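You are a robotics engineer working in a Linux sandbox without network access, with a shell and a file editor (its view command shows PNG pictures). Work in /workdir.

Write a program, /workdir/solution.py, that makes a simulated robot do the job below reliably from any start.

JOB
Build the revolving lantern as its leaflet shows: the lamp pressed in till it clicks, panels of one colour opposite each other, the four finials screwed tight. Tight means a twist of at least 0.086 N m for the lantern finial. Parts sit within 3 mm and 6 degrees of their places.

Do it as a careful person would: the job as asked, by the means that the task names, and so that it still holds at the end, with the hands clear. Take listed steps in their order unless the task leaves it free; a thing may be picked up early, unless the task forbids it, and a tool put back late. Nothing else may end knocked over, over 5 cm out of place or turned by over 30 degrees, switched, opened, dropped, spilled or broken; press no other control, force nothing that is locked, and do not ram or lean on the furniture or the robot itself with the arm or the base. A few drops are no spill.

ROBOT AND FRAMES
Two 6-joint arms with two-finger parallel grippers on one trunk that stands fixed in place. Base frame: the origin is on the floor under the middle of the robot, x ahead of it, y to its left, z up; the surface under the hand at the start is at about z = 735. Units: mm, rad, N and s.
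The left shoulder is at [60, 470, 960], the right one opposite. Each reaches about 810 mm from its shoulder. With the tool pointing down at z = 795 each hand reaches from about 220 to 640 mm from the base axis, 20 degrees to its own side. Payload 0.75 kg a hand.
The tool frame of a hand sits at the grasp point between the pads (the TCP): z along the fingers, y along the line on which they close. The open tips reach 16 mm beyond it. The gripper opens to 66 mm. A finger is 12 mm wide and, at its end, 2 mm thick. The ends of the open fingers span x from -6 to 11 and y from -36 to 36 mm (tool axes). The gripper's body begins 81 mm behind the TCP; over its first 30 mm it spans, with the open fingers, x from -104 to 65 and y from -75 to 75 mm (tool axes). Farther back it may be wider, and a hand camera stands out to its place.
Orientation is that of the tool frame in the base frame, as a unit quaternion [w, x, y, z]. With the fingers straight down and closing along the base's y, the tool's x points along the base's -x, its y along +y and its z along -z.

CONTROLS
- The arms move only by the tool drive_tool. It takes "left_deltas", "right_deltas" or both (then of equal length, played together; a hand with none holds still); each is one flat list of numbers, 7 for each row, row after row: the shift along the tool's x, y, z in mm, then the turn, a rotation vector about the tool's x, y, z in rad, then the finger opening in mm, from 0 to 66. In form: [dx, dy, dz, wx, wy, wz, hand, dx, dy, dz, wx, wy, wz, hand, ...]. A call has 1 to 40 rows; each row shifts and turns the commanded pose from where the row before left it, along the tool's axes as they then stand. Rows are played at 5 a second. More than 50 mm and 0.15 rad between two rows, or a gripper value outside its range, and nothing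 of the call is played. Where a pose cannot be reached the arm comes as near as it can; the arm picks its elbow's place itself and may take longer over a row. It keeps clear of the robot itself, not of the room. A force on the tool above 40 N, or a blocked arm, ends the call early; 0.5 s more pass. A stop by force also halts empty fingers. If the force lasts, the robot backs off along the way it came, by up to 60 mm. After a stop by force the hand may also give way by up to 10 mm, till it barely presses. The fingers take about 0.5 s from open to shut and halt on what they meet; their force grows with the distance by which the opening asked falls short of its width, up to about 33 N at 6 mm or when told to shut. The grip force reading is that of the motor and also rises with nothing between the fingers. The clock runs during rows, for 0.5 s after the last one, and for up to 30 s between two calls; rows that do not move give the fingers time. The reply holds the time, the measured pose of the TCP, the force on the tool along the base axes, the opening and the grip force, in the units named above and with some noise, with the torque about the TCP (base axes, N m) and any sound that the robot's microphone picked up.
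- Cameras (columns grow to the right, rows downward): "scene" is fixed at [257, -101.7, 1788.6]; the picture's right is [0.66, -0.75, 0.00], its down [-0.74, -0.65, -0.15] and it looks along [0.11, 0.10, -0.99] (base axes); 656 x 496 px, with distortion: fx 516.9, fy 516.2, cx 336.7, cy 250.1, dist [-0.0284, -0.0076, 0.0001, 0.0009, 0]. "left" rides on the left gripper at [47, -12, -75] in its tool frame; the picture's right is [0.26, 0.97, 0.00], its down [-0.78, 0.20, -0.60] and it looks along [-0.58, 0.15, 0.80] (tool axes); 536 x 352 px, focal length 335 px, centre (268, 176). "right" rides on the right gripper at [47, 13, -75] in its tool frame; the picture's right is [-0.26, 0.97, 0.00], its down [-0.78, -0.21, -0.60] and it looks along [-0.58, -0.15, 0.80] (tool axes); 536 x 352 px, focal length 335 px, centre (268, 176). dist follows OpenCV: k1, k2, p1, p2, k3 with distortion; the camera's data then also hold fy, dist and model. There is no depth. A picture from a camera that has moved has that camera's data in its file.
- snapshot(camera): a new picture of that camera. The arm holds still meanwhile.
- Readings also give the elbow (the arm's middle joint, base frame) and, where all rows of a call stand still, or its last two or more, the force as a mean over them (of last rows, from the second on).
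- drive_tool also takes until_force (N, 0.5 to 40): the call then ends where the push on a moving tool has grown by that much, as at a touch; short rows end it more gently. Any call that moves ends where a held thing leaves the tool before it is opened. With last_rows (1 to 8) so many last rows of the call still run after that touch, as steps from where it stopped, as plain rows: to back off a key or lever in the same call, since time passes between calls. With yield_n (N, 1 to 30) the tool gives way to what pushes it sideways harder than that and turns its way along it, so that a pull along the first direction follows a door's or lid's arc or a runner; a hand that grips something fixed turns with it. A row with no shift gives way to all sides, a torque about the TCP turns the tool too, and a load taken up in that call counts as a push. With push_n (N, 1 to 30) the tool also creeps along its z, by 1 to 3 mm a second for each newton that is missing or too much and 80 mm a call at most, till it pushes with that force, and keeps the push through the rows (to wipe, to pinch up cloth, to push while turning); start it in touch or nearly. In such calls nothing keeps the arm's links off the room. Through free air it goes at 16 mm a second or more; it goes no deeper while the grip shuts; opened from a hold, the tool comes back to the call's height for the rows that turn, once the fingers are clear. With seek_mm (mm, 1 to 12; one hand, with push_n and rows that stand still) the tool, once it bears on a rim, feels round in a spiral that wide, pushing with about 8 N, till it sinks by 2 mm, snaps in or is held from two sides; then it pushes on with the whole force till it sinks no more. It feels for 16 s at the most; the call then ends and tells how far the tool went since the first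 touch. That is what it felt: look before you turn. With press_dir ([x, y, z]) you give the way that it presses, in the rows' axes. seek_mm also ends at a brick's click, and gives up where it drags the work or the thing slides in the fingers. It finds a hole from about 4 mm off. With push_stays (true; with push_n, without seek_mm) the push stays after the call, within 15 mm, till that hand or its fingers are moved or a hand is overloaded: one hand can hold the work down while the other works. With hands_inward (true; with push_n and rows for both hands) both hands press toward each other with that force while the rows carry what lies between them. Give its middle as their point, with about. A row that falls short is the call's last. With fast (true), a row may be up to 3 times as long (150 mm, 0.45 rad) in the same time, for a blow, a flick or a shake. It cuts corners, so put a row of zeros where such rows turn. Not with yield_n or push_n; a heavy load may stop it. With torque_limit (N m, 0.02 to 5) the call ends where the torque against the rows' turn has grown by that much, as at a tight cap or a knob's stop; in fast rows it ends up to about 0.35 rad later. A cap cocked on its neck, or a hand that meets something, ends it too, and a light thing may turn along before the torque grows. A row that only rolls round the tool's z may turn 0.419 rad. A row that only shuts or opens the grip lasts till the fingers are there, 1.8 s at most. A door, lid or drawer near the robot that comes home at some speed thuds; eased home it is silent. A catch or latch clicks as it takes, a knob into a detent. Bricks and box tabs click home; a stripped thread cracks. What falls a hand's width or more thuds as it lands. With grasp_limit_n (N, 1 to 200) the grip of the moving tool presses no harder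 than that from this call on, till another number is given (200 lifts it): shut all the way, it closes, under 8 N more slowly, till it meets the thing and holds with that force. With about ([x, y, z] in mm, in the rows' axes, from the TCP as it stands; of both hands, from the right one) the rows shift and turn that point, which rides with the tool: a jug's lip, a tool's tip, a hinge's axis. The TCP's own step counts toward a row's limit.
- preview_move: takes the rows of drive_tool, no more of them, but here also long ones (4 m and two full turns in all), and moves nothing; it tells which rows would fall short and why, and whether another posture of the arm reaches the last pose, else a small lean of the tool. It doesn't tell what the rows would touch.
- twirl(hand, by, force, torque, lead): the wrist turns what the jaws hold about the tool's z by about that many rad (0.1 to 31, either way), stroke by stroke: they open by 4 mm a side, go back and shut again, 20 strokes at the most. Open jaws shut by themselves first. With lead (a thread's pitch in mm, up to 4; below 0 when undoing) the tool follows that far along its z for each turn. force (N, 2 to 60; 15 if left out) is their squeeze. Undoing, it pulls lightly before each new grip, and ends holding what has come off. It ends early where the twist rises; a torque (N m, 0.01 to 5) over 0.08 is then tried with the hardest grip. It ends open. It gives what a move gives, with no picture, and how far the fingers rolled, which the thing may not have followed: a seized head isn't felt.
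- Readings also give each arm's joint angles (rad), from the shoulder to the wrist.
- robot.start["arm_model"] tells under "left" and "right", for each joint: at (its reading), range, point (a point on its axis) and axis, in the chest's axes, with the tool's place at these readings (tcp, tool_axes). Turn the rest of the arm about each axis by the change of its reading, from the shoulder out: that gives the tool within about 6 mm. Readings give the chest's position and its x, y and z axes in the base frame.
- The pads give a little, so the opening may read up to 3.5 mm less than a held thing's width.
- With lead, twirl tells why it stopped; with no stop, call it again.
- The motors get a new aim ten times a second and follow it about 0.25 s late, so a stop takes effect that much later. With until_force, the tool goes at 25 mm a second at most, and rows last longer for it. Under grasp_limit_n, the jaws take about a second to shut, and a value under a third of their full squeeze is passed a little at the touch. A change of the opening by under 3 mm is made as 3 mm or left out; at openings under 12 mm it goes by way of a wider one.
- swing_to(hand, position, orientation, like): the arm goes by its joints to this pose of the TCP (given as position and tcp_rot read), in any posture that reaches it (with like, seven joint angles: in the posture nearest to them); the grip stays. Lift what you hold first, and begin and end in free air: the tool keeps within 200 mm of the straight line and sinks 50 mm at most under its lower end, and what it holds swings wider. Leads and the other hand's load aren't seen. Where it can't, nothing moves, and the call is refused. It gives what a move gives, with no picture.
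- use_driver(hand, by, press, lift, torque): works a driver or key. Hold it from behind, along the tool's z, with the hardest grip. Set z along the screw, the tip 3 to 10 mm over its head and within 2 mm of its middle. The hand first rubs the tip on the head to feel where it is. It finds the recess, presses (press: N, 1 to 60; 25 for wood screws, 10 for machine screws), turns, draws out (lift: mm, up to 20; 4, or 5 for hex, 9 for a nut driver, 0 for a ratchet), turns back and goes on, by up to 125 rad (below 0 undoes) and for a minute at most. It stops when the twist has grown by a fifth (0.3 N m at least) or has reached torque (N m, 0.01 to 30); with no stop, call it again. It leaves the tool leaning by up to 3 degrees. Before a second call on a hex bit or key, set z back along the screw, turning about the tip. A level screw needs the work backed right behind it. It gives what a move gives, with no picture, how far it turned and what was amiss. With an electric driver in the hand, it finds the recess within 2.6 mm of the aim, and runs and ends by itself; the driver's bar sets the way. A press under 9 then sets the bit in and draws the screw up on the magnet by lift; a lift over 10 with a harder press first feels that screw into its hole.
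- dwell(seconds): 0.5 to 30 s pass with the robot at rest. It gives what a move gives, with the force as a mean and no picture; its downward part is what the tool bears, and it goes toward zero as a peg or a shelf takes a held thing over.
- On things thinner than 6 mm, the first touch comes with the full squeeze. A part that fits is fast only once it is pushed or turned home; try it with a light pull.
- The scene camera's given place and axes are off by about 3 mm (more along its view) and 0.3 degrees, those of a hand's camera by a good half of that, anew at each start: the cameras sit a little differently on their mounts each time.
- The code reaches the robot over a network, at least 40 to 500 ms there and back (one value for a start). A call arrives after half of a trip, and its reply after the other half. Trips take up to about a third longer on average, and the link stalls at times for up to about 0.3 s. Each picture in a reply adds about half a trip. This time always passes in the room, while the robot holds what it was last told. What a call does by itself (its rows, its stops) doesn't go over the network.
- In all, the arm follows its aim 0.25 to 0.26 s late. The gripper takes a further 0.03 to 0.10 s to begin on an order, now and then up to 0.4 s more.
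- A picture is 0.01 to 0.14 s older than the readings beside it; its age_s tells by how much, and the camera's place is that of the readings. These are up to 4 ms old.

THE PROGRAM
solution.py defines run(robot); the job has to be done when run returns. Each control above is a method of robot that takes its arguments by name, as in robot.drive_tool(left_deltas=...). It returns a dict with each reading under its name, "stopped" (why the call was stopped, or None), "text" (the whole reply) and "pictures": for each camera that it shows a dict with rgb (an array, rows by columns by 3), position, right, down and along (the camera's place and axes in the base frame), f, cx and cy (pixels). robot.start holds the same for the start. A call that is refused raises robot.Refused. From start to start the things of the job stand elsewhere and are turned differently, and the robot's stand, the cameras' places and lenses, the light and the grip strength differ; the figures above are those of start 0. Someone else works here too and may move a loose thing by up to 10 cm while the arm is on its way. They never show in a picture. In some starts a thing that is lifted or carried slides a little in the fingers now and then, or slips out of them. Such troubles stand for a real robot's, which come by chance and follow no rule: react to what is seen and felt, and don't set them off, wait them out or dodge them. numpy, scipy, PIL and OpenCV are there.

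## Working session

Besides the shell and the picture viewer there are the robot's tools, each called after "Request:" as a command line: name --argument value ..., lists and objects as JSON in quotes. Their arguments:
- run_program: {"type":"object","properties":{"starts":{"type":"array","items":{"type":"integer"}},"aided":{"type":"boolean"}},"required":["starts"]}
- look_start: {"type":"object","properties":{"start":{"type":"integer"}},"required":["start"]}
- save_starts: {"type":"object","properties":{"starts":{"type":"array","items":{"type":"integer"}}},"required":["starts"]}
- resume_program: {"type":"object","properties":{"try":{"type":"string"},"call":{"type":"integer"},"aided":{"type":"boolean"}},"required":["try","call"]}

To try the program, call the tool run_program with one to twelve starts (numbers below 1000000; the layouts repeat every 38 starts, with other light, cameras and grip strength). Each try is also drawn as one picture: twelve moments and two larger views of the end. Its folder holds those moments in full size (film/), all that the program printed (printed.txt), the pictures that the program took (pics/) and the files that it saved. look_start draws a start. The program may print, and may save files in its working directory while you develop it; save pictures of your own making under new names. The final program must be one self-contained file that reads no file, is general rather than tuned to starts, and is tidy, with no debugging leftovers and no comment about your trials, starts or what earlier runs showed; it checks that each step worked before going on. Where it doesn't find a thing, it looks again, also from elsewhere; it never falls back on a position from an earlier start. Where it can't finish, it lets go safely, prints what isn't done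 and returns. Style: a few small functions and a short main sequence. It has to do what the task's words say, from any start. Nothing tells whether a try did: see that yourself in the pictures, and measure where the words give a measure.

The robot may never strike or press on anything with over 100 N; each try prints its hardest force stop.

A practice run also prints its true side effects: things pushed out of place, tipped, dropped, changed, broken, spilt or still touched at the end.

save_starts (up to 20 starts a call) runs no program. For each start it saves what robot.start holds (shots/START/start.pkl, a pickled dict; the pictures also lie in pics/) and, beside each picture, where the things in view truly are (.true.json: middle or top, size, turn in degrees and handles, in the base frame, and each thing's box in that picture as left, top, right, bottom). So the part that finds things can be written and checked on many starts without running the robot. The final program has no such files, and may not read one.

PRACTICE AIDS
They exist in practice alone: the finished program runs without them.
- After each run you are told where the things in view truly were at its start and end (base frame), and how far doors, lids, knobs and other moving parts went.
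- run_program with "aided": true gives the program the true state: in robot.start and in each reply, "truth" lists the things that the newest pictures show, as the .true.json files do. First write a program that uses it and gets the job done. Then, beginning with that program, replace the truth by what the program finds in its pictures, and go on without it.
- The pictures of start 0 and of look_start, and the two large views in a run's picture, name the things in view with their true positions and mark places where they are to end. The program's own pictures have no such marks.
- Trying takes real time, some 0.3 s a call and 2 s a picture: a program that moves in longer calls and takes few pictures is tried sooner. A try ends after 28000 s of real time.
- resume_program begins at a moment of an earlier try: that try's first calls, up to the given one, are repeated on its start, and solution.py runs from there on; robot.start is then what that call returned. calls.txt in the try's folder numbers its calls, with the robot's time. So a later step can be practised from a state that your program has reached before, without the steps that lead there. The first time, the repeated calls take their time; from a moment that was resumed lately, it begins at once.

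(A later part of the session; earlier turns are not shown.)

```bash
cd /workdir && cat src/k_fit.py src/l_screw.py src/m_main.py
```

```text
# ---------------------------------------------------------------- fitting parts to the lantern

ON_BOARD = (2, 2, 1.2, 0.4, 0.4, 0.7)
PECKS = [(0, 0)] * 4 + [tuple(circle(1.3, 0, 8)[k, :2]) for k in (0, 4, 2, 6, 1, 5, 3, 7)]


def frame_of(shop):
    """The base and the parts that sit firmly on it, as one thing, and the bodies of the other things."""
    parts = [t for t in shop.mounted() if t.kind in (BASE, POST, ROOF)]
    shape = Shape([s for t in parts for s in moved(t.seat, t.kind.shape.solids)],
                  [line for t in parts for line in moved(t.seat, t.kind.shape.lines)])
    lantern = Thing(Kind("lantern", shape, BASE.marks, BASE.rests, heart=BASE.heart), shop.base.pose)
    return lantern, [t.body for t in shop.resting(*parts)]


def find_lantern(shop):
    """Measure where the lantern stands, with a free hand; if it has been moved, hunt for it."""
    lantern, before = frame_of(shop)[0], shop.base.pose
    arms = [arm for arm in shop.arms[::-1] if not arm.held][:1]
    for distance, span in ((330, 40), (480, 140)):
        view = shop.look_at(apply(before, (0, 0, 80)), distance, arms or None, but=shop.mounted())
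        lantern.pose = search(view, lantern.kind, lantern.kind.rests, before[:3, 3], span)[0][1]
        lantern.pose = lantern.pose @ turn("z", 90 * round(heading((inv(lantern.pose) @ before)[:3, 0]) / 90))
        found, T = best_fit(view, lantern, pose(lantern.heart), (5, 5, 1, 0.5, 0.5, 4), shop.obstacles(*shop.mounted()))
        if found > 0.45:
            return shop.move_lantern(T)
    raise Trouble("the lantern wasn't found")


def tool_over(shop, seat, up, aside=(0, 0)):
    return shop.base.pose @ seat @ shift(*aside, up) @ inv(shop.right.grip)


def watch(shop, seat, entry, bearing):
    """Bring the left hand's camera to look across the lantern at the seat's mouth, about along the bearing."""
    way = [joints_for("right", tool_over(shop, seat, up)) for up in (0, entry + 30)]
    shop.aim_across(shop.left, apply(shop.base.pose @ seat, (0, 0, entry + 15)), [bearing],
                    [body for q in way for body in shop.right.bodies(q)])


def measure(shop):
    """Fit the part in the right hand, and the lantern, to new pictures by both hands."""
    arm, (lantern, around) = shop.right, frame_of(shop)
    own, side = arm.view(), shop.left.view()
    side.hand += arm.bodies()[:1]
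    part, size = Thing(arm.held.kind, arm.held.pose), arm.held.kind.shape.radius
    side.camera = shop.side_fix @ side.camera
    found, seen = best_fit(side, lantern, pose(lantern.heart), (4, 4, 2, 0.7, 0.7, 2), around + [part.body])
    if found < 0.4:
        raise Trouble("the lantern isn't where it was")
    lantern.pose = shift(*seen[:2, 3], BOARD_Z) @ turn("z", heading(seen[:3, 0]))
    side.camera = lantern.pose @ inv(seen) @ side.camera
    _, slid = arm.fit_held(side, around=around + [lantern.body])
    if distance_apart(part.kind, slid, part.pose) > 4:
        part.pose = slid
    found, _ = refine([own, side], [(part, arm.pose, (1.5, 0.5, 2, size / 90, size / 25, size / 70)),
                                    (lantern, pose(lantern.heart), ON_BOARD)], around, (3, 2, 2, 1.5, 1.5))
    if found[0] < part.kind.faint + 0.06:
        raise Trouble(f"the {part.kind.name} sits askew in the hand")
    shop.side_fix = side.camera @ inv(shop.left.pose @ shop.left.mount)
    arm.held.pose = part.pose
    arm.hold(arm.held)
    shop.move_lantern(lantern.pose)


def height_over(shop, seat):
    """How far the highest corner of the held part's foot is above its place."""
    corners = shop.right.held.kind.shape.corners
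    foot = corners[corners[:, 2] < corners[:, 2].min() + 0.1]
    height = (apply(inv(shop.base.pose @ seat) @ shop.right.held.pose, foot) - foot)[:, 2].max()
    NOTE("height", round(height, 1), gap(tool_over(shop, seat, 0), shop.right.pose))
    return height


def easiest(shop, seat, step):
    """The seat, turned by so many steps that it suits the right arm best."""
    def effort(seat):
        q = shop.right.solve(tool_over(shop, seat, 0))
        return 99 if q is None else strain(q)

    return min((seat @ turn("z", a) for a in range(0, 360, step)), key=effort)


def lower_home(shop, seat):
    """Lower the part till it bears on its seat; if it sticks, press a little harder. Gives whether it got there."""
    for depth in (2, 5):
        shop.right.press(tool_over(shop, seat, 0), depth)
        if height_over(shop, seat) > 2:
            measure(shop)
        if height_over(shop, seat) < 2.5:
            return True
    return False


def press_home(shop, seat):
    """Press harder and harder till a click is heard. Gives whether it was."""
    arm = shop.right
    for depth in range(2, 19, 2):
        if any("snap" in sound or "click" in sound for sound in arm.sounds):
            return True
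        arm.press(tool_over(shop, seat, 0), depth, step=4)
        NOTE("press", depth, gap(tool_over(shop, seat, 0), arm.pose))
    return False


def peck(shop, seat, entry, aside):
    """Line the part up just over the seat's mouth and lower it. Gives whether both cameras show that it entered."""
    arm, probe = shop.right, min(5, entry + 1)
    arm.line(tool_over(shop, seat, entry + 5, aside), step=6)
    measure(shop)
    arm.settle(tool_over(shop, seat, entry + 4, aside), 1.3, 2, arm.grip[:3, 3])
    arm.line(tool_over(shop, seat, entry - probe, aside), step=3, trust=0)
    NOTE("peck", np.round(aside, 1), gap(tool_over(shop, seat, entry - probe), arm.pose))
    measure(shop)
    return height_over(shop, seat) < entry - min(probe, entry) / 2


def set_in(shop, seat, entry, finish=lower_home, bearing=-60, above=30, dodge=0):
    """Feel the part in the right hand into its seat, which it begins to enter `entry` mm above it.

    On its way down to there it keeps `dodge` mm beside its line.
    """
    arm = shop.right
    shop.travel(arm, tool_over(shop, seat, entry + above, (0, dodge)))
    watch(shop, seat, entry, bearing)
    measure(shop)
    arm.sounds.clear()
    try:
        if dodge:
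            arm.line(tool_over(shop, seat, entry + 5, (0, dodge)), step=10)
            measure(shop)
            arm.settle(tool_over(shop, seat, entry + 5, (0, dodge)), 1, 2, arm.grip[:3, 3])
        if not any(peck(shop, seat, entry, aside) and finish(shop, seat) for aside in PECKS):
            raise Trouble(f"the {arm.held.kind.name} didn't go in")
    except Trouble:
        if arm.held:
            arm.line(tool_over(shop, seat, entry + above), step=10)
        raise


def check_seated(shop, part):
    found, T = best_fit(shop.right.view(), part, pose(part.heart), (2, 2, 1, 2, 2, 2), shop.obstacles(part)[1:])
    NOTE("left", part.kind.name, round(found, 2), gap(part.pose, T))
    if found < 0.3:
        part.seat, part.astray = None, True
        raise Trouble(f"the {part.kind.name} didn't stay in its place")


def release(shop, seat, back=60):
    """Take the push off the part, leave it in its seat and see that it stays there."""
    arm, part = shop.right, shop.right.held
    arm.line(arm.pose, trust=0)
    shop.mount(part, seat)
    let_go(arm, min(66, part.kind.width + 13), back)
    part.pose = shop.base.pose @ seat
    check_seated(shop, part)


# ---------------------------------------------------------------- screwing a finial down

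ROOF_TOP, THREAD, PITCH = 144.0, 4.2, 0.8
STROKE, MOST_RUN = 1.5 * np.pi, 75
TWISTS = (0.1, 0.12, 0.12)
WIDE, FIRM = 44.0, 15.3


def over_stud(shop, finial, wrist):
    """The tool's pose on the finial's axis with the tips just clear of the roof and the last joint at an angle."""
    arm = shop.right
    q = joints_for(arm.side, shop.base.pose @ pointing((*finial.seat[:2, 3], ROOF_TOP + 20), 0))
    return tool_at(arm.side, np.r_[q[:5], wrist + arm.offsets[5]])


def sight_finial(shop, finial):
    """Whether the finial shows on its stud; if so, the lantern is taken to stand where that puts it."""
    view = shop.right.view()
    _, T = best_fit(view, finial, pose(finial.heart), (3, 3, 0.3, 0.5, 0.5, 0.1))
    pixels = view.covered(moved(T, FINIAL.shape.solids), 0) & ~view.blind
    NOTE("sight", gap(finial.pose, T)[:3].round(1), pixels.sum(), view.colours["gold"][pixels].mean())
    if view.colours["gold"][pixels].sum() < 0.6 * max(pixels.sum(), 300):
        return False
    shop.move_lantern(shift(*gap(finial.pose, T)[:2]) @ shop.base.pose)
    return True


def open_round(shop, finial):
    shop.right.opening = WIDE
    shop.right.line(over_stud(shop, finial, shop.right.read[5]), rest=1)


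def grip_anew(shop, finial):
    """Swing back by three quarters of a turn: the fingers then shut across their last grip and centre the finial."""
    arm = shop.right
    open_round(shop, finial)
    arm.roll(-STROKE / 2 - arm.read[5])
    if not sight_finial(shop, finial):
        raise Trouble("the finial doesn't show between the fingers")
    arm.settle(over_stud(shop, finial, arm.read[5]), 1, 3)
    arm.set_opening(0, grasp_limit_n=FULL_SQUEEZE)
    if arm.width < FIRM:
        raise Trouble("the fingers missed the finial on its stud")
    arm.press(over_stud(shop, finial, arm.read[5]), 2.5)


def come_back_to(shop, finial):
    """Bring the fingers round a finial that is on its stud already."""
    shop.travel(shop.right, over_stud(shop, finial, -STROKE / 2) @ shift(z=-45), WIDE, rest=1)
    if not sight_finial(shop, finial):
        finial.seat = None
        raise Trouble("the finial didn't stay on its stud")
    shop.right.line(over_stud(shop, finial, -STROKE / 2), step=10)
    grip_anew(shop, finial)


def screw_tight(shop, finial):
    """Turn stroke by stroke, slowly near the roof, till the twist stops the wrist again and again at one place."""
    arm, run, stops = shop.right, 0, 0
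    while stops < len(TWISTS):
        if run > MOST_RUN:
            raise Trouble("the finial doesn't get tight")
        if arm.read[5] > STROKE / 2 - 0.2 or arm.width < FIRM:
            grip_anew(shop, finial)
        before, rise = arm.read[5], finial.seat[2, 3] - ROOF_TOP
        pace = 0.04 if stops else 0.1 if rise < 1 else 0.4
        through = arm.roll(STROKE / 2 - before, pace, torque_limit=TWISTS[stops])
        turned = arm.read[5] - before
        run += max(turned, 0.2)
        shop.mount(finial, shift(z=-min(rise, PITCH * turned / 2 / np.pi)) @ finial.seat)
        stops = 0 if through or arm.width < FIRM else stops + 1 if turned < 0.4 else 1
        NOTE("roll", round(run, 2), stops, round(turned, 2), arm.width, apply(inv(finial.pose), arm.pose[:3, 3]))


# ---------------------------------------------------------------- the steps of the job

def survey(shop):
    find_racks_and_base(shop)
    calibrate(shop)
    find_loose_parts(shop)


def set_base(shop):
    base = shop.base
    if shop.right.held is base:
        put_down(shop, shop.right, min((site(shop) @ turn("z", a) for a in range(0, 360, 90)),
                                       key=lambda T: angle(T[:3, 0], base.pose[:3, 0])), 27)
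    for thing in shop.loose(ROOF, DRUM, LAMP, FINIAL):
        if in_the_way(shop, thing):
            make_handy(shop, thing)
    shop.locate(base, [shop.right])
    if np.linalg.norm(gap(base.pose, site(shop))[:2]) > 15 or abs(wrap(heading(base.pose[:3, 0]), 90)) > 8:
        carry(shop, base, *plan_base_move(shop, base))
        shop.locate(base, [shop.right])
    base.pose = base.pose @ turn("z", -90 * round(heading(base.pose[:3, 0]) / 90))
    base.seat = np.eye(4)


def lay_out(shop):
    """Stand the loose parts within reach; one that is hemmed in by the racks waits till they are empty."""
    for thing in shop.loose(ROOF, DRUM, LAMP, FINIAL):
        attempt(shop, functools.partial(make_handy, thing=thing))


def take_from_above(shop, kind):
    thing, arm = shop.loose(kind)[0], shop.right
    if arm.held is not thing:
        make_handy(shop, thing)
        pick(shop, thing, plumb_grasp(shop, thing))
        arm.line(shift(z=50) @ arm.pose, step=12)
    return thing


def fit_lamp(shop):
    take_from_above(shop, LAMP)
    seat = easiest(shop, shift(z=12.5), 15)
    set_in(shop, seat, 7.7, press_home)
    release(shop, seat, 90)


def fit_drum(shop):
    take_from_above(shop, DRUM)
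    seat = easiest(shop, shift(z=39), 15)
    set_in(shop, seat, 13, above=72)
    release(shop, seat)


def free_seat(shop, kind, seats):
    taken = [t.seat[:2, 3] for t in shop.mounted() if t.kind is kind]
    return next(s for s in seats if all(np.linalg.norm(s[:2, 3] - place) > 9 for place in taken))


def fit_post(shop):
    post = shop.loose(POST)[0]
    seat = free_seat(shop, POST, [turn("z", a) @ shift(50, 50, 31) @ turn("z", 180) for a in (0, 90, 180, 270)])
    if shop.right.held is not post:
        pass_over(shop, post, [seat])
    set_in(shop, seat, 18)
    release(shop, seat)


def fit_panel(shop):
    panel = shop.loose(PANEL)[0]
    seat = free_seat(shop, PANEL, [turn("z", a) @ shift(0, 50, 31) for a in ((180, 0) if panel.red else (90, 270))])
    if shop.right.held is not panel:
        pass_over(shop, panel, [seat, seat @ turn("z", 180)])
    seat = easiest(shop, seat, 180)
    set_in(shop, seat, 105, bearing=-80 if panel.red else -35, dodge=7)
    release(shop, seat)


def fit_roof(shop):
    take_from_above(shop, ROOF)
    seat = easiest(shop, shift(z=136), 90)
    set_in(shop, seat, 16)
    release(shop, seat)


def start_finial(shop):
    """Put a finial on a free stud, with the fingers so turned that the side camera sees between them."""
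    finial = take_from_above(shop, FINIAL)
    seat = free_seat(shop, FINIAL, [turn("z", a) @ shift(50, 50, ROOF_TOP + THREAD) for a in (0, 180, 90, 270)])
    seat = seat @ turn("z", -85 - heading(tool_over(shop, seat, 0)[:3, 0]))
    set_in(shop, seat, 3.8, bearing=-85)
    shop.mount(finial, seat)


def tighten_finial(shop):
    arm = shop.right
    if shop.newest.seat is None:
        start_finial(shop)
    finial = shop.newest
    if arm.held is finial:
        arm.held = None
    else:
        come_back_to(shop, finial)
    screw_tight(shop, finial)
    open_round(shop, finial)
    arm.line(arm.pose @ shift(z=-45))
    if not sight_finial(shop, finial):
        raise Trouble("the tightened finial doesn't show")


STEPS = [("find the parts", survey), ("set the base ready", set_base), ("lay out the parts", lay_out),
         ("tell the panels apart", sight_racks), ("press in the lamp", fit_lamp), ("hang the drum", fit_drum), *[("set in a post", fit_post)] * 4,
         *[("slide in a panel", fit_panel)] * 4, ("lay on the roof", fit_roof),
         *[("put a finial on", start_finial), ("screw a finial tight", tighten_finial)] * 4]


def draw_back(shop, arm):
    """If the hand is close to something: open and draw it back, or lift the part that it holds."""
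    if shop.room(arm, arm.joints, shop.obstacles() + shop.other(arm).bodies()) < 12:
        if not arm.held:
            arm.set_opening(min(66, max(arm.width + 14, 32)))
        arm.line(shift(z=40) @ arm.pose if arm.held else arm.pose @ shift(z=-50), step=12)


def recover(shop):
    """After trouble, get the hands free and see where the lantern stands."""
    for arm in shop.arms[::-1] if shop.bench else ():
        with contextlib.suppress(Trouble):
            draw_back(shop, arm)
    if shop.mounted():
        with contextlib.suppress(Trouble):
            if shop.right.held:
                shop.park(shop.right)
            find_lantern(shop)


def attempt(shop, step):
    """Try a step till it works or the setbacks grow too many. Gives whether it worked."""
    shop.setbacks = 0
    for _ in range(12):
        try:
            step(shop)
            return True
        except Trouble as trouble:
            print("trouble:", trouble)
            NOTE("TROUBLE", trouble)
            recover(shop)
            shop.setbacks += 3 if isinstance(trouble, NoWay) else 1
            if shop.setbacks > 5:
                break
    return False


def leave(shop):
    """Set down what the hands still hold and take them out of the way."""
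    for arm in shop.arms if shop.bench else ():
        with contextlib.suppress(Trouble):
            if arm.held:
                unload(shop, arm)
            shop.park(arm)


def run(robot):
    shop, steps = Workshop(robot), list(STEPS)
    while steps and attempt(shop, steps[0][1]):
        steps.pop(0)
    leave(shop)
    print("not done: " + ", ".join(name for name, _ in steps) if steps else "the lantern is built")
```

```bash
cd /workdir && cat h.py rig.py build.py t13.py t3.py last.sh rr.py ed.py; ls runs | tail -14; ls runs/032_start57 | head -30
```

```text
import sys,pickle,glob,json,time,os
sys.path.insert(0,'/workdir')
for _f in sorted(glob.glob('/workdir/src/*.py')): exec(compile(open(_f).read(),_f,'exec'))
def NOTE(*a): pass
np.set_printoptions(precision=2,suppress=True,linewidth=170)
from mont import mont
def draw(view,things,s=2,gamma=.8,roi=None,around=(),col=(0,255,0),blind=False):
    im=(view.layers['light'][...,::-1]/255.)**(2*gamma)*255
    if blind: im[view.blind]*=[1.8,1,1]
    im=cv2.resize(im.clip(0,255).astype(np.uint8),None,fx=s,fy=s,interpolation=cv2.INTER_CUBIC)
    for t in things:
        i=showing(view,t,[o.body for o in things if o is not t]+list(around))
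        if len(i):
          for u in view.project(apply(t.pose,t.kind.shape.points[i])):
            x,y=np.round((u+.5)*s-.5).astype(int); im[max(y,0):y+2,max(x,0):x+2]=col
    if roi: x,y,w,h=[int(a*s) for a in roi]; im=im[max(y,0):y+h,max(x,0):x+w]
    return im
def desc(T): return '(%.1f %.1f %.1f | yaw %.1f lean %.1f>%.0f)'%(*T[:3,3],heading(T[:3,0]),angle(T[:3,2],UP),heading(T[:3,2]))
"""dev harness: logging robot, state save/restore"""
import sys; sys.path.insert(0,'/workdir')
import h
from h import *
class Log:
    def __init__(s,robot): s.r=robot; s.start=robot.start; s.Refused=robot.Refused; s.n=0; s.t=robot.start.get('time_s',0); s.npic=0; s.truth=None
    def __getattr__(s,name):
        def call(**k):
            r=getattr(s.r,name)(**k); s.n+=1; s.t=r.get('time_s',s.t)
            if r.get('truth'): s.truth=r['truth']
            extra={a:b for a,b in r.items() if not a.startswith(('left','right','chest')) and a not in('text','pictures','time_s','truth','stops so far') and not a.startswith('stopped in') and b}
            if extra: say('  >>',name,extra)
            open('replies.txt','a').write('#%d %s %s\n%s\n'%(s.n,name,{a:(b if 'deltas' not in a else len(b)//7) for a,b in k.items()},r['text']))
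            return r
        return call
LOG=None; VIEWS=[]
def say(*a): print('[%d %.0fs]'%(LOG.n,LOG.t),*a,file=open('log.txt','a'))
_vi=View.__init__
def _init(self,picture,camera,hand=()):
    _vi(self,picture,camera,hand); self.picture=picture; self.no=LOG.n if LOG else 0
View.__init__=_init
def pack(shop): return dict(n=LOG.n,newest=shop.things.index(shop.newest) if shop.newest else None,things=[(t.kind.name,t.pose,{k:v for k,v in vars(t).items() if k not in('kind','pose')}) for t in shop.things],bench=None if shop.bench is None else shop.bench.pose,shift=shop.scene_shift,fix=shop.side_fix,
    arms=[dict(offsets=a.offsets,mount=a.mount,opening=a.opening,held=shop.things.index(a.held) if a.held else None,grip=a.grip,aim=a.aim,read=a.read,width=a.width) for a in shop.arms])
KINDS={k.name:k for k in (BASE,ROOF,DRUM,LAMP,FINIAL,POST,PANEL,BENCH,RACKS)}
def unpack(shop,d):
    shop.things=[Thing(KINDS[n],T) for n,T,_ in d['things']]; shop.bench=Thing(BENCH,d['bench']); shop.scene_shift=d['shift']; shop.side_fix=d.get('fix',np.eye(4))
    for t,e in zip(shop.things,d['things']): vars(t).update(e[2])
    if d.get('newest') is not None: shop.newest=shop.things[d['newest']]
    for a,e in zip(shop.arms,d['arms']): vars(a).update(e); a.held=None if e['held'] is None else shop.things[e['held']]
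def save(shop,tag): pickle.dump(pack(shop),open('state_%s.pkl'%tag,'wb')); say('SAVED',tag)
SHOP=[None]
h.NOTE=lambda *a: say('NOTE',*[x*[1,1,1,57.3,57.3,57.3] if np.shape(x)==(6,) else x for x in a],SHOP[0].right.reply['right_contact_force'])
def keep(view,tag,things=(),around=()):
    if LOG is None: return
    os.makedirs('v',exist_ok=True); name='v/%04d_%s'%(view.no,tag)
    pickle.dump(dict(picture={k:v for k,v in view.picture.items() if k!='rgb'},png=cv2.imencode('.jpg',view.picture['rgb'],[1,97,cv2.IMWRITE_JPEG_SAMPLING_FACTOR,cv2.IMWRITE_JPEG_SAMPLING_FACTOR_444])[1],camera=view.camera,hand=[(round(2*np.abs(s.corners[:,1]).min()-1),T) for s,T in view.hand],state=pack(SHOP[0]),things=[(t.kind.name,t.pose) for t in things]),open(name+'.pkl','wb'))
class R0: start=pickle.load(open('/workdir/shots/0/start.pkl','rb'))
def loadview(f):
    d=pickle.load(open(f,'rb')); d['picture']['rgb']=cv2.imdecode(d['png'],1)
    v=View(d['picture'],d['camera'],[(finger_shape(w),T) for w,T in d['hand']])
    for s,T in v.hand: v.blind|=v.covered(moved(T,fingers(d['hand'][0][0],root=box(27,(4,32),(-46,-50)))),2)
    shop=Workshop(R0)
    if d['state']['bench'] is not None: unpack(shop,d['state'])
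    things=[Thing(frame_of(shop)[0].kind if n=='lantern' else KINDS[n],T) for n,T in d['things']]
    return v,shop,things
_refine=h.refine
def refine_(views,free,around=(),*a,**k):
    before=[t.pose for t,_,_ in free]; r=_refine(views,free,around,*a,**k)
    if LOG and sys._getframe(1).f_code.co_name!='best_fit':
        for v in views: keep(v,free[0][0].kind.name.replace(' ',''),[t for t,_,_ in free],around)
        say('  fit v%s'%[v.no for v in views],'; '.join('%s %.2f %s d%s'%(t.kind.name,q,desc(t.pose),(inv(F)[:3,:3]@(t.heart-apply(b,t.kind.heart))).round(1)) for (t,F,_),q,b in zip(free,r[0],before)))
    return r
h.refine=refine_
_bf=h.best_fit
def bf(view,thing,frame,slack,around=(),starts=None):
    f,T=_bf(view,thing,frame,slack,around,starts)
    if LOG and 'measure' not in (sys._getframe(1).f_code.co_name,sys._getframe(2).f_code.co_name): keep(view,'b'+thing.kind.name,[Thing(thing.kind,T)]); say('  fit v%d %s %.2f %s d%s'%(view.no,thing.kind.name,f,desc(T),(apply(T,thing.kind.heart)-thing.heart).round(1)))
    return f,T
h.best_fit=bf
_search=h.search
def search_(view,kind,*a,**k):
    r=_search(view,kind,*a,**k)
    if LOG:
        say('  search v%d'%view.no,kind.name,' '.join('%.2f'%s for s,_ in r[:4]),desc(r[0][1]))
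        if r[0][0]<.55 or view.size[0]>600: keep(view,'s'+kind.name,[Thing(kind,r[0][1])])
    return r
h.search=search_
def begin(robot,state=None,n=0):
    global LOG
    LOG=Log(robot); LOG.n=n; shop=Workshop(LOG); SHOP[0]=shop
    if state: unpack(shop,pickle.load(open(glob.glob('/workdir/runs/%03d_*/state_%s.pkl'%state)[0],'rb')))
    return shop
def of(shop,kind): return [t for t in shop.things if t.kind is kind]

import functools,traceback
def brief(x):
    if isinstance(x,Thing): return x.kind.name+str(x.heart.round(0))
    if isinstance(x,Arm): return x.side
    if isinstance(x,Grasp): return 'G(%s %s tilt%.0f w%.0f)'%(x.arm.side,x.tool[:3,3].round(1),angle(x.tool[:3,2],-UP),x.width)
    if isinstance(x,np.ndarray) and x.shape==(4,4): return desc(x)
    if isinstance(x,(tuple,list)) and len(x)>=3: return '..'
    if isinstance(x,(tuple,list)): return '('+', '.join(map(brief,x))+')'
    if isinstance(x,Workshop): return ''
    return str(x)[:60]
def trace(*names):
    for name in names:
        def w(f,name=name):
            @functools.wraps(f)
            def g(*a,**k):
                say('>',name,*map(brief,a),*['%s=%s'%(n,brief(v)) for n,v in k.items()]); t0=time.process_time()
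                try: r=f(*a,**k)
                except Trouble as e: say('!',name,e); raise
                say('<',name,brief(r),*['%s w%.1f f%.0f'%(x.side,x.width,x.reply[x.side+'_gripper_force']) for x in a if isinstance(x,Arm)],'cpu%.0f'%(time.process_time()-t0)); return r
            return g
        setattr(h,name,w(getattr(h,name)))

def drive(robot,resume=None,until=99):
    """resume=(run,start,step index)"""
    global LOG
    shop=begin(robot); k=0
    if resume:
        d=pickle.load(open('/workdir/runs/%03d_start%d/state_%d.pkl'%resume,'rb')); unpack(shop,d); LOG.n=d['n']; k=resume[2]
    trace('pick','next_move','plan_base_move','plan_passing')
    f=h.fit_arms
    def fa(*a):
        r=f(*a); FA[:]=[desc(r[0]),r[1].round(1)]; return r
    h.fit_arms=fa
    try:
        while k<min(until,len(STEPS)):
            say('=== STEP',k,STEPS[k][0],'cpu',round(time.process_time()))
            ok=attempt(shop,STEPS[k][1])
            if k==0: say('cal',*FA,[np.degrees(a.offsets).round(1) for a in shop.arms],[(t.kind.name,t.heart.round()) for t in shop.things[8:]])
            if not ok: say('FAILED',STEPS[k][0]); break
            k+=1; save(shop,k)
        if until>50: leave(shop); say('DONE' if k>=len(STEPS) else 'LEFT')
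    except Exception:
        say('CRASH',traceback.format_exc())
FA=[]
"""python build.py [dev]  -> solution.py (self-contained, or the dev stub)"""
import glob,re,sys,ast
if len(sys.argv)>1:
    open('/workdir/solution.py','w').write("import sys; sys.path.insert(0,'/workdir')\nfrom rig import *\ndef run(robot): drive(robot%s)\n"%(''.join(','+a for a in sys.argv[2:])))
else:
    s=''.join(open(f).read() for f in sorted(glob.glob('/workdir/src/*.py')))
    s=''.join(l for l in s.splitlines(True) if not l.lstrip().startswith('NOTE('))
    ast.parse(s); open('/workdir/solution.py','w').write(s); open('/workdir/final_candidate.py','w').write(s)
    print(len(s.splitlines()),'lines; longest',max(map(len,s.splitlines())))
from t3 import *
import multiprocessing as mp
def place(arm,T):
    arm.set_reading(T); arm.anchor()
def one(i):
    cv2.setNumThreads(1)
    shop=world(i); base=shop.things[8]; base.pose=site(shop); base.seat=np.eye(4); out=[]; t0=time.time()
    shop.things=shop.things[3::-1]+shop.things[4:9]
    for a in shop.arms:
        place(a,PARKED[a.side]); a.follow=(lambda a: lambda path,**k: a.set_reading(tool_at(a.side,path[-1])))(a)
    for n,t in enumerate(shop.things[:8]):
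        t1=time.time()
        if t.kind is POST: seats=[turn('z',90*n)@shift(50,50,31)@turn('z',180)]
        else: seats=[turn('z',90*n)@shift(0,50,31)]; seats.append(seats[0]@turn('z',180))
        def effort(grip):
            ways = [shop.right.solve(shop.base.pose @ seat @ inv(grip), 0.05) for seat in seats]
            return min([strain(q) for q in ways if q is not None], default=99) + angle(grip[:3, 2], -UP) / 20
        grips = sorted((grip for grip in top_grips(t.kind) if effort(grip) < 9), key=effort)
        try:
            g=plan_passing(shop,t,grips); tp=time.time()-t1
            p=inv(g.grip)[:3,3]; rel=inv(t.pose)@g.tool
            sk=np.degrees(np.arcsin(min(abs(rel[0,1]),abs(rel[1,1]))))
            o='%s x%d z%d t%d s%d'%(t.kind.name[:2],p[0],p[2],angle(g.tool[:3,2],-UP),sk+.5)
            shop.travel(shop.left,g.tool@shift(z=-70),g.opening)
            place(shop.left,g.tool); shop.left.held=t; shop.left.grip=g.grip; shop.left.opening=3; place(shop.left,shift(z=32)@g.tool)
            grip=hold_out(shop,t,grips)
            across=heading(shop.left.pose[:3,1])
            shop.aim_across(shop.right,t.heart,(across,across+180),shop.left.bodies())
            eye=(shop.right.pose@shop.right.mount)[:3,3]
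            a=angle(eye-t.heart,shop.left.pose[:3,1]); o+=' v%d'%min(a,180-a)
            shop.travel(shop.right,t.pose@inv(grip)@shift(z=-60),t.kind.width+13)
            o+=' g%d'%angle(grip[:3,2],-UP)
            if tp>3: o+=' %ds'%tp
        except Trouble as e: o='%s FAIL %s'%(t.kind.name,e)
        shop.left.held=None; shop.mount(t,seats[0]); place(shop.right,PARKED['right'])
        out.append(o)
    return '%d %s %.0fs'%(i,'|'.join(out if V else out[:1]+out[3:]),time.time()-t0)
V=0
if __name__=='__main__':
    for r in mp.Pool(2).imap(one,list(map(int,sys.argv[1:])) or range(38)): print(r,flush=True)
from h import *
from tr import truth
class R:
    start=pickle.load(open('shots/0/start.pkl','rb'))
def world(i):
    shop=Workshop(R); TT=truth(i)
    P=sorted([t['centre'] for t in TT if 'post' in t['name']],key=lambda c:c[1]); Q=sorted([t['centre'] for t in TT if 'panel' in t['name']])
    yaw=np.median([t['yaw'] for t in TT if 'panel' in t['name']])+90
    B=shift(Q[-1][0],Q[-1][1],744)@turn('z',yaw)@shift(-246.5,-90.2); shop.bench=Thing(BENCH,B)
    shop.things=[Thing(POST,B@T) for T in POST_HOLDERS]+[Thing(PANEL,B@T) for T in PANEL_HOLDERS]
    for k in (BASE,ROOF,DRUM,LAMP,FINIAL):
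        for t in TT:
            if t['name'].endswith(k.name):
                tilt=t['tilt'] if t['tilt']>45 else 0
                T=pose(t['centre'])@turn('z',t['yaw'])@turn('y',90 if 70<tilt<100 else tilt)@pose(-k.shape.middle); th=Thing(k,T)
                th.pose=shift(z=shop.top_at(apply(T,k.shape.corners)).max()-apply(T,k.shape.corners)[:,2].min())@T; shop.things.append(th)
    return shop
def handy(shop,t):
    o=t.kind.name[0]
    try:
        for n in range(5):
            m=next_move(shop,t)
            if m is None: break
            o+=' %s%d'%(m[0].arm.side[0].upper(),angle(m[0].tool[:3,2],-UP)+.5)+('w%d'%m[0].width if m[0].width!=t.kind.width else ''); t.pose=m[1]
        else: o+=' LOOP'
    except Trouble as e: o+=' FAIL'
    return o
if __name__=='__main__':
  for i in list(map(int,sys.argv[1:])) or range(38):
    shop=world(i); out=[]; t0=time.time(); base=shop.things[8]
    loose=sorted(shop.things[9:],key=lambda t:(t.kind is not LAMP,np.linalg.norm(t.heart-SHOULDER['right'])))
    first=[t for t in loose if in_the_way(shop,t)]
    out+=[handy(shop,t) for t in first]
    try: g,base.pose=plan_base_move(shop,base); out.append('BASE %d'%angle(g.tool[:3,2],-UP))
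    except Trouble: out.append('BASE FAIL')
    out+=[handy(shop,t) for t in loose if t not in first]
    late=[t for t,o in zip([t for t in loose if t not in first],out[len(first)+1:]) if 'FAIL' in o or 'LOOP' in o]
    shop.things=shop.things[8:]; out+=['LATE '+handy(shop,t) for t in late]
    print(i,'|'.join(out),'%.0fs'%(time.time()-t0),flush=True)
#!/bin/bash
# usage: last.sh run-prefix [grep -v pattern]; env N W
d=$(ls -dt /workdir/runs/$1*/ | head -1); echo $d; grep -Ev "${2:-  search|  fit|NOTE roll|SAVED}" $d/log.txt | cut -c1-${W:-220} | tail -${N:-60}
import sys,re
# usage: rr.py run-start first last side
d='/workdir/runs/%s/replies.txt'%sys.argv[1].replace('-','_start'); a,b=int(sys.argv[2]),int(sys.argv[3]); side=sys.argv[4]
for blk in re.split(r'(?m)^(?=#\d+ )',open(d).read())[1:]:
    n=int(blk[1:].split()[0])
    if a<=n<=b:
        g=lambda k:(re.search(r'(?m)^%s: (.*)$'%k,blk) or [0,''])[1]
        print(blk.split('\n')[0][:70].replace("'",'').replace('_deltas','').replace('drive_tool','d'),g('time_s'),g(side+'_position'),'F',g(side+'_contact_force'),'w',g(side+'_grip_width'),g(side+'_gripper_force'),g('heard'),g('stopped')[:60])
def sub(p,*pairs):
    p='/workdir/'+p; s=open(p).read()
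    for a,b in pairs:
        assert a in s,(p,a); s=s.replace(a,b)
    open(p,'w').write(s)
def cut(p,a,b,new):
    p='/workdir/'+p; s=open(p).read(); i=s.index(a); j=s.index(b,i) if b else len(s)
    open(p,'w').write(s[:i]+new+s[j:])
031_start20
031_start9
032_start21
032_start22
032_start24
032_start26
032_start32
032_start37
032_start50
032_start51
032_start53
032_start54
032_start55
032_start57
calls.txt
film
film.png
log.txt
pics
printed.txt
replies.txt
solution.py
state_1.pkl
state_2.pkl
state_3.pkl
state_4.pkl
state_5.pkl
state_6.pkl
state_7.pkl
v
```

```bash
cd /workdir && grep -E "next_move|TROUBLE|STEP|> pick" runs/032_start57/log.txt | cut -c1-200 | head -70; grep -E "fit v.* finial" runs/032_start57/log.txt | cut -c1-160 | sed -n 1,50p
```

```text
[0 0s] === STEP 0 find the parts cpu 1
[33 84s] === STEP 1 set the base ready cpu 36
[35 103s] > next_move  drum[ 347. -235.  795.]
[35 103s] < next_move (G(right [ 346.8 -234.6  800.5] tilt0 w54), (422.2 -467.7 735.0 | yaw 0.0 lean 0.0>0)) cpu0
[35 103s] > pick  drum[ 347. -235.  795.] G(right [ 346.8 -234.6  800.5] tilt0 w54)
[49 122s] > next_move  drum[ 423. -467.  783.]
[49 122s] < next_move None cpu0
[51 125s] > next_move  finial[ 402. -261.  744.]
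[51 125s] < next_move (G(right [ 400.3 -263.3  758. ] tilt12 w18), (408.5 -540.2 744.2 | yaw -15.0 lean 90.0>-15)) cpu0
[51 125s] > pick  finial[ 402. -261.  744.] G(right [ 400.3 -263.3  758. ] tilt12 w18)
[57 138s] NOTE TROUBLE the finial slipped from the right hand [-0.5, 0.5, -0.3]
[59 141s] > next_move  finial[350. -73. 753.]
[59 141s] < next_move (G(right [350.4 -72.9 762. ] tilt0 w18), (408.5 -540.2 744.2 | yaw -15.0 lean 90.0>-15)) cpu0
[59 141s] > pick  finial[350. -73. 753.] G(right [350.4 -72.9 762. ] tilt0 w18)
[73 168s] > next_move  finial[ 416. -541.  745.]
[73 168s] < next_move (G(right [ 423.9 -543.5  752.8] tilt45 w18), (417.2 -542.5 735.0 | yaw 30.0 lean 0.0>0)) cpu0
[73 168s] > pick  finial[ 416. -541.  745.] G(right [ 423.9 -543.5  752.8] tilt45 w18)
[88 193s] > next_move  finial[ 418. -540.  745.]
[88 193s] < next_move None cpu0
[90 198s] > pick  base[526.  53. 766.] G(right [475.5  49.6 775.1] tilt45 w14)
[107 223s] === STEP 2 lay out the parts cpu 44
[109 227s] > next_move  lamp[330. 309. 760.]
[109 227s] < next_move (G(left [330.4 308.9 766.2] tilt0 w28), (334.4 35.8 758.0 | yaw -105.0 lean 90.0>-105)) cpu1
[109 227s] > pick  lamp[330. 309. 760.] G(left [330.4 308.9 766.2] tilt0 w28)
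[124 252s] > next_move  lamp[330.  15. 757.]
[124 252s] < next_move (G(right [328.4  10.5 761.8] tilt45 w28), (427.1 -392.8 735.0 | yaw 165.0 lean 0.0>0)) cpu0
[124 252s] > pick  lamp[330.  15. 757.] G(right [328.4  10.5 761.8] tilt45 w28)
[139 284s] > next_move  lamp[ 429. -391.  758.]
[139 284s] < next_move None cpu0
[141 287s] > next_move  drum[ 423. -465.  783.]
[141 287s] < next_move None cpu0
[143 292s] > next_move  finial[ 412. -268.  744.]
[143 292s] < next_move (G(right [ 412. -268.  753.] tilt0 w18), (406.1 -587.9 744.2 | yaw -30.0 lean 90.0>-30)) cpu0
[143 292s] > pick  finial[ 412. -268.  744.] G(right [ 412. -268.  753.] tilt0 w18)
[150 306s] NOTE TROUBLE the finial slipped from the right hand [-1.5, -1.6, 0.0]
[154 312s] > next_move  finial[ 416. -355.  745.]
[154 312s] < next_move (G(right [ 409.4 -353.   755.8] tilt30 w18), (405.2 -594.7 744.2 | yaw 15.0 lean 90.0>15)) cpu1
[154 312s] > pick  finial[ 416. -355.  745.] G(right [ 409.4 -353.   755.8] tilt30 w18)
[168 343s] > next_move  finial[ 417. -594.  745.]
[168 343s] < next_move (G(right [ 418.2 -592.7  754.1] tilt15 w18), (396.8 -343.6 744.2 | yaw 15.0 lean 90.0>15)) cpu12
[168 343s] > pick  finial[ 417. -594.  745.] G(right [ 418.2 -592.7  754.1] tilt15 w18)
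[183 378s] > next_move  finial[ 405. -340.  746.]
[183 378s] < next_move (G(right [ 406.9 -339.5  754.1] tilt15 w18), (405.2 -590.1 744.2 | yaw -15.0 lean 90.0>-15)) cpu13
[183 378s] > pick  finial[ 405. -340.  746.] G(right [ 406.9 -339.5  754.1] tilt15 w18)
[200 414s] > next_move  finial[ 410. -591.  745.]
[200 414s] < next_move (G(right [ 412.7 -591.6  754.1] tilt15 w18), (396.8 -343.6 744.2 | yaw 15.0 lean 90.0>15)) cpu7
[200 414s] > pick  finial[ 410. -591.  745.] G(right [ 412.7 -591.6  754.1] tilt15 w18)
[214 442s] > next_move  finial[ 406. -341.  745.]
[214 442s] < next_move (G(right [ 408.4 -340.4  754.1] tilt15 w18), (405.2 -590.1 744.2 | yaw -15.0 lean 90.0>-15)) cpu13
[214 442s] > pick  finial[ 406. -341.  745.] G(right [ 408.4 -340.4  754.1] tilt15 w18)
[230 478s] > next_move  finial[ 411. -591.  745.]
[230 478s] < next_move (G(right [ 413.8 -591.5  754.1] tilt15 w18), (396.8 -343.6 744.2 | yaw 15.0 lean 90.0>15)) cpu7
[230 478s] > pick  finial[ 411. -591.  745.] G(right [ 413.8 -591.5  754.1] tilt15 w18)
[242 503s] NOTE TROUBLE the finial didn't come to stand [0.3, 0.1, -3.2]
[246 509s] > next_move  finial[ 409. -339.  744.]
[246 509s] < next_move (G(right [ 416.9 -337.1  752.8] tilt45 w18), (413.9 -592.4 735.0 | yaw 30.0 lean 0.0>0)) cpu0
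[246 509s] > pick  finial[ 409. -339.  744.] G(right [ 416.9 -337.1  752.8] tilt45 w18)
[262 537s] > next_move  finial[ 416. -591.  743.]
[262 537s] < next_move None cpu0
[264 540s] > next_move  finial[ 418. -539.  744.]
[264 540s] < next_move None cpu0
[266 544s] > next_move  finial[ 487. -198.  754.]
[266 544s] < next_move (G(right [ 486.9 -198.1  762. ] tilt0 w18), (396.8 -343.6 744.2 | yaw 15.0 lean 90.0>15)) cpu0
[266 544s] > pick  finial[ 487. -198.  754.] G(right [ 486.9 -198.1  762. ] tilt0 w18)
[280 568s] > next_move  finial[ 413. -340.  745.]
[280 568s] < next_move (G(right [ 414.8 -339.   754.1] tilt15 w18), (461.0 -525.4 744.2 | yaw 30.0 lean 90.0>30)) cpu12
[280 568s] > pick  finial[ 413. -340.  745.] G(right [ 414.8 -339.   754.1] tilt15 w18)
[295 603s] > next_move  finial[ 468. -518.  745.]
[295 603s] < next_move (G(right [ 471.  -516.8  757.7] tilt15 w18), (396.8 -343.6 744.2 | yaw 15.0 lean 90.0>15)) cpu0
[295 603s] > pick  finial[ 468. -518.  745.] G(right [ 471.  -516.8  757.7] tilt15 w18)
[51 125s]   fit v51 finial 0.27 (398.2 -258.4 735.1 | yaw -1.6 lean 0.5>16) d[-1.8  1.   0.1]
[51 125s]   fit v51 finial 0.74 (393.7 -256.6 744.3 | yaw -22.2 lean 89.8>-27) d[-0.2 -0.4  0.3]
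[51 125s]   fit v51 finial 0.42 (396.4 -258.5 752.3 | yaw 156.3 lean 128.0>-23) d[ 0.1 -0.1  1. ]
[53 132s]   fit v53 finial 0.70 (393.0 -256.0 744.2 | yaw -20.0 lean 89.9>-26) d[-0.6  0.7 -0.1]
[59 141s]   fit v59 finial 0.44 (350.5 -70.2 743.9 | yaw -5.7 lean 0.1>77) d[-0.1 -0.7 -0.1]
[59 141s]   fit v59 finial 0.95 (350.2 -81.9 752.6 | yaw 91.5 lean 89.8>89) d[-0.3 -0.3 -0.4]
[59 141s]   fit v59 finial 0.55 (350.6 -79.2 759.8 | yaw -89.2 lean 128.1>91) d[-0.1 -0.4 -0.5]
[61 147s]   fit v61 finial 0.78 (350.8 -81.8 752.1 | yaw 92.3 lean 89.8>89) d[ 0.6  0.1 -0.5]
[67 158s]   fit v67 finial 0.72 (407.0 -541.0 791.6 | yaw 160.8 lean 90.4>-15) d[-1.2  0.1  2.4]
[73 168s]   fit v73 finial 0.31 (413.9 -540.6 734.9 | yaw 3.3 lean 0.6>83) d[-0.1 -0.3 -0.1]
[73 168s]   fit v73 finial 0.89 (407.3 -539.0 744.5 | yaw -42.4 lean 89.9>-15) d[ 0.1 -0.2  0.6]
[73 168s]   fit v73 finial 0.48 (410.9 -539.1 751.0 | yaw 159.3 lean 127.9>-20) d[ 0.7  0.  -0.3]
[75 173s]   fit v75 finial 0.83 (406.4 -539.6 744.3 | yaw -130.4 lean 90.1>-15) d[-0.9 -0.6 -0.3]
[82 186s]   fit v82 finial 0.88 (416.0 -543.4 781.3 | yaw 29.9 lean 0.9>-141) d[-1.3 -1.4  1.7]
[88 193s]   fit v88 finial 0.89 (418.2 -539.8 736.0 | yaw -1.8 lean 0.6>-40) d[-1.6 -0.5  1. ]
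[88 193s]   fit v88 finial 0.41 (410.2 -543.0 744.7 | yaw 13.8 lean 89.8>21) d[-0.8  0.1  0.7]
[88 193s]   fit v88 finial 0.39 (406.4 -545.3 751.1 | yaw -155.2 lean 128.2>25) d[ 1.3  0.2 -0.2]
[143 292s]   fit v143 finial 0.40 (409.4 -267.3 735.5 | yaw 0.1 lean 0.4>-67) d[ 1.  -0.1  0.5]
[143 292s]   fit v143 finial 0.68 (420.9 -269.4 743.7 | yaw -39.9 lean 90.1>171) d[-0.   0.1 -0.3]
[143 292s]   fit v143 finial 0.41 (405.7 -268.1 751.1 | yaw 179.5 lean 128.2>-0) d[-0.1 -0.4 -0.2]
[145 296s]   fit v145 finial 0.56 (420.2 -269.5 743.0 | yaw -43.7 lean 90.2>169) d[-0.7  0.2 -0.7]
[154 312s]   fit v154 finial 0.30 (418.8 -354.6 734.9 | yaw 2.0 lean 0.5>-52) d[-0.9 -0.2 -0.1]
[154 312s]   fit v154 finial 0.83 (406.9 -357.2 744.6 | yaw -8.7 lean 89.9>14) d[0.4 0.1 0.6]
[154 312s]   fit v154 finial 0.57 (410.9 -358.1 751.8 | yaw -156.4 lean 127.9>23) d[ 0.2 -0.2  0.5]
[156 319s]   fit v156 finial 0.66 (406.7 -356.2 745.3 | yaw 12.4 lean 89.2>11) d[-0.1  0.6  0.8]
[162 332s]   fit v162 finial 0.36 (404.3 -593.4 791.7 | yaw 9.6 lean 87.7>16) d[-1.6  1.2  1.5]
[168 343s]   fit v168 finial 0.38 (418.2 -592.7 734.9 | yaw 0.9 lean 0.7>-38) d[-0.6 -0.4 -0.1]
[168 343s]   fit v168 finial 0.80 (410.1 -600.6 745.1 | yaw 36.7 lean 89.2>45) d[ 0.4 -0.1  1.2]
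[168 343s]   fit v168 finial 0.51 (413.5 -598.1 751.1 | yaw -131.2 lean 128.0>49) d[ 0.6  0.1 -0.2]
[170 359s]   fit v170 finial 0.89 (409.2 -601.3 745.1 | yaw 40.5 lean 89.1>45) d[-1.  -0.7  0.1]
[177 369s]   fit v177 finial 0.84 (396.1 -343.0 789.9 | yaw 13.8 lean 82.0>16) d[-0.8 -0.6  1.4]
[183 378s]   fit v183 finial 0.36 (404.3 -340.3 735.5 | yaw -8.0 lean 0.2>-132) d[0.6 0.  0.5]
[183 378s]   fit v183 finial 0.73 (395.9 -342.4 745.5 | yaw 1.9 lean 89.6>15) d[ 0.1 -0.2  1.6]
[183 378s]   fit v183 finial 0.49 (400.7 -341.7 751.2 | yaw -161.1 lean 128.0>19) d[ 0.1 -0.4 -0.1]
[185 395s]   fit v185 finial 0.85 (395.1 -341.6 745.6 | yaw 7.5 lean 89.5>14) d[-0.8  0.7  0.1]
[194 408s]   fit v194 finial 0.86 (400.7 -590.7 782.7 | yaw -19.1 lean 85.9>-14) d[-0.1 -0.5 -0.5]
[200 414s]   fit v200 finial 0.36 (413.1 -591.5 734.8 | yaw 0.4 lean 0.5>65) d[-0.4  0.1 -0.2]
[200 414s]   fit v200 finial 0.77 (401.8 -588.5 745.1 | yaw 144.5 lean 90.1>-16) d[0.1 0.1 1.1]
[200 414s]   fit v200 finial 0.46 (405.7 -588.7 751.1 | yaw 158.0 lean 128.0>-22) d[ 0.2  0.1 -0.2]
[202 424s]   fit v202 finial 0.91 (401.4 -588.5 745.3 | yaw 144.6 lean 90.2>-16) d[-0.4 -0.   0.2]
[208 434s]   fit v208 finial 0.80 (397.7 -341.6 789.2 | yaw 15.1 lean 87.7>15) d[ 0.4 -0.3  1.4]
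[214 442s]   fit v214 finial 0.35 (408.4 -340.6 735.1 | yaw 2.2 lean 0.3>-17) d[-0.6 -0.2  0.1]
[214 442s]   fit v214 finial 0.76 (397.4 -343.2 745.3 | yaw 5.3 lean 89.4>14) d[-0.2 -0.2  1.4]
[214 442s]   fit v214 finial 0.47 (402.2 -342.7 751.1 | yaw -159.3 lean 128.0>21) d[ 0.7 -0.3 -0.2]
[216 460s]   fit v216 finial 0.87 (396.4 -342.7 745.4 | yaw -2.4 lean 89.5>14) d[-1.   0.5  0.1]
[224 472s]   fit v224 finial 0.80 (404.3 -592.3 784.2 | yaw -20.5 lean 86.0>-14) d[-0.1 -0.5 -0.9]
[230 478s]   fit v230 finial 0.37 (414.1 -591.3 734.9 | yaw 2.2 lean 0.4>70) d[-0.8  0.2 -0.1]
[230 478s]   fit v230 finial 0.87 (402.8 -588.5 745.3 | yaw 150.5 lean 90.3>-15) d[-0.2  0.2  1.2]
[230 478s]   fit v230 finial 0.46 (406.9 -588.8 751.1 | yaw 158.9 lean 128.0>-21) d[ 0.5  0.2 -0.2]
[232 488s]   fit v232 finial 0.89 (403.0 -588.1 745.3 | yaw 147.7 lean 90.2>-16) d[0.2 0.4 0.1]
```

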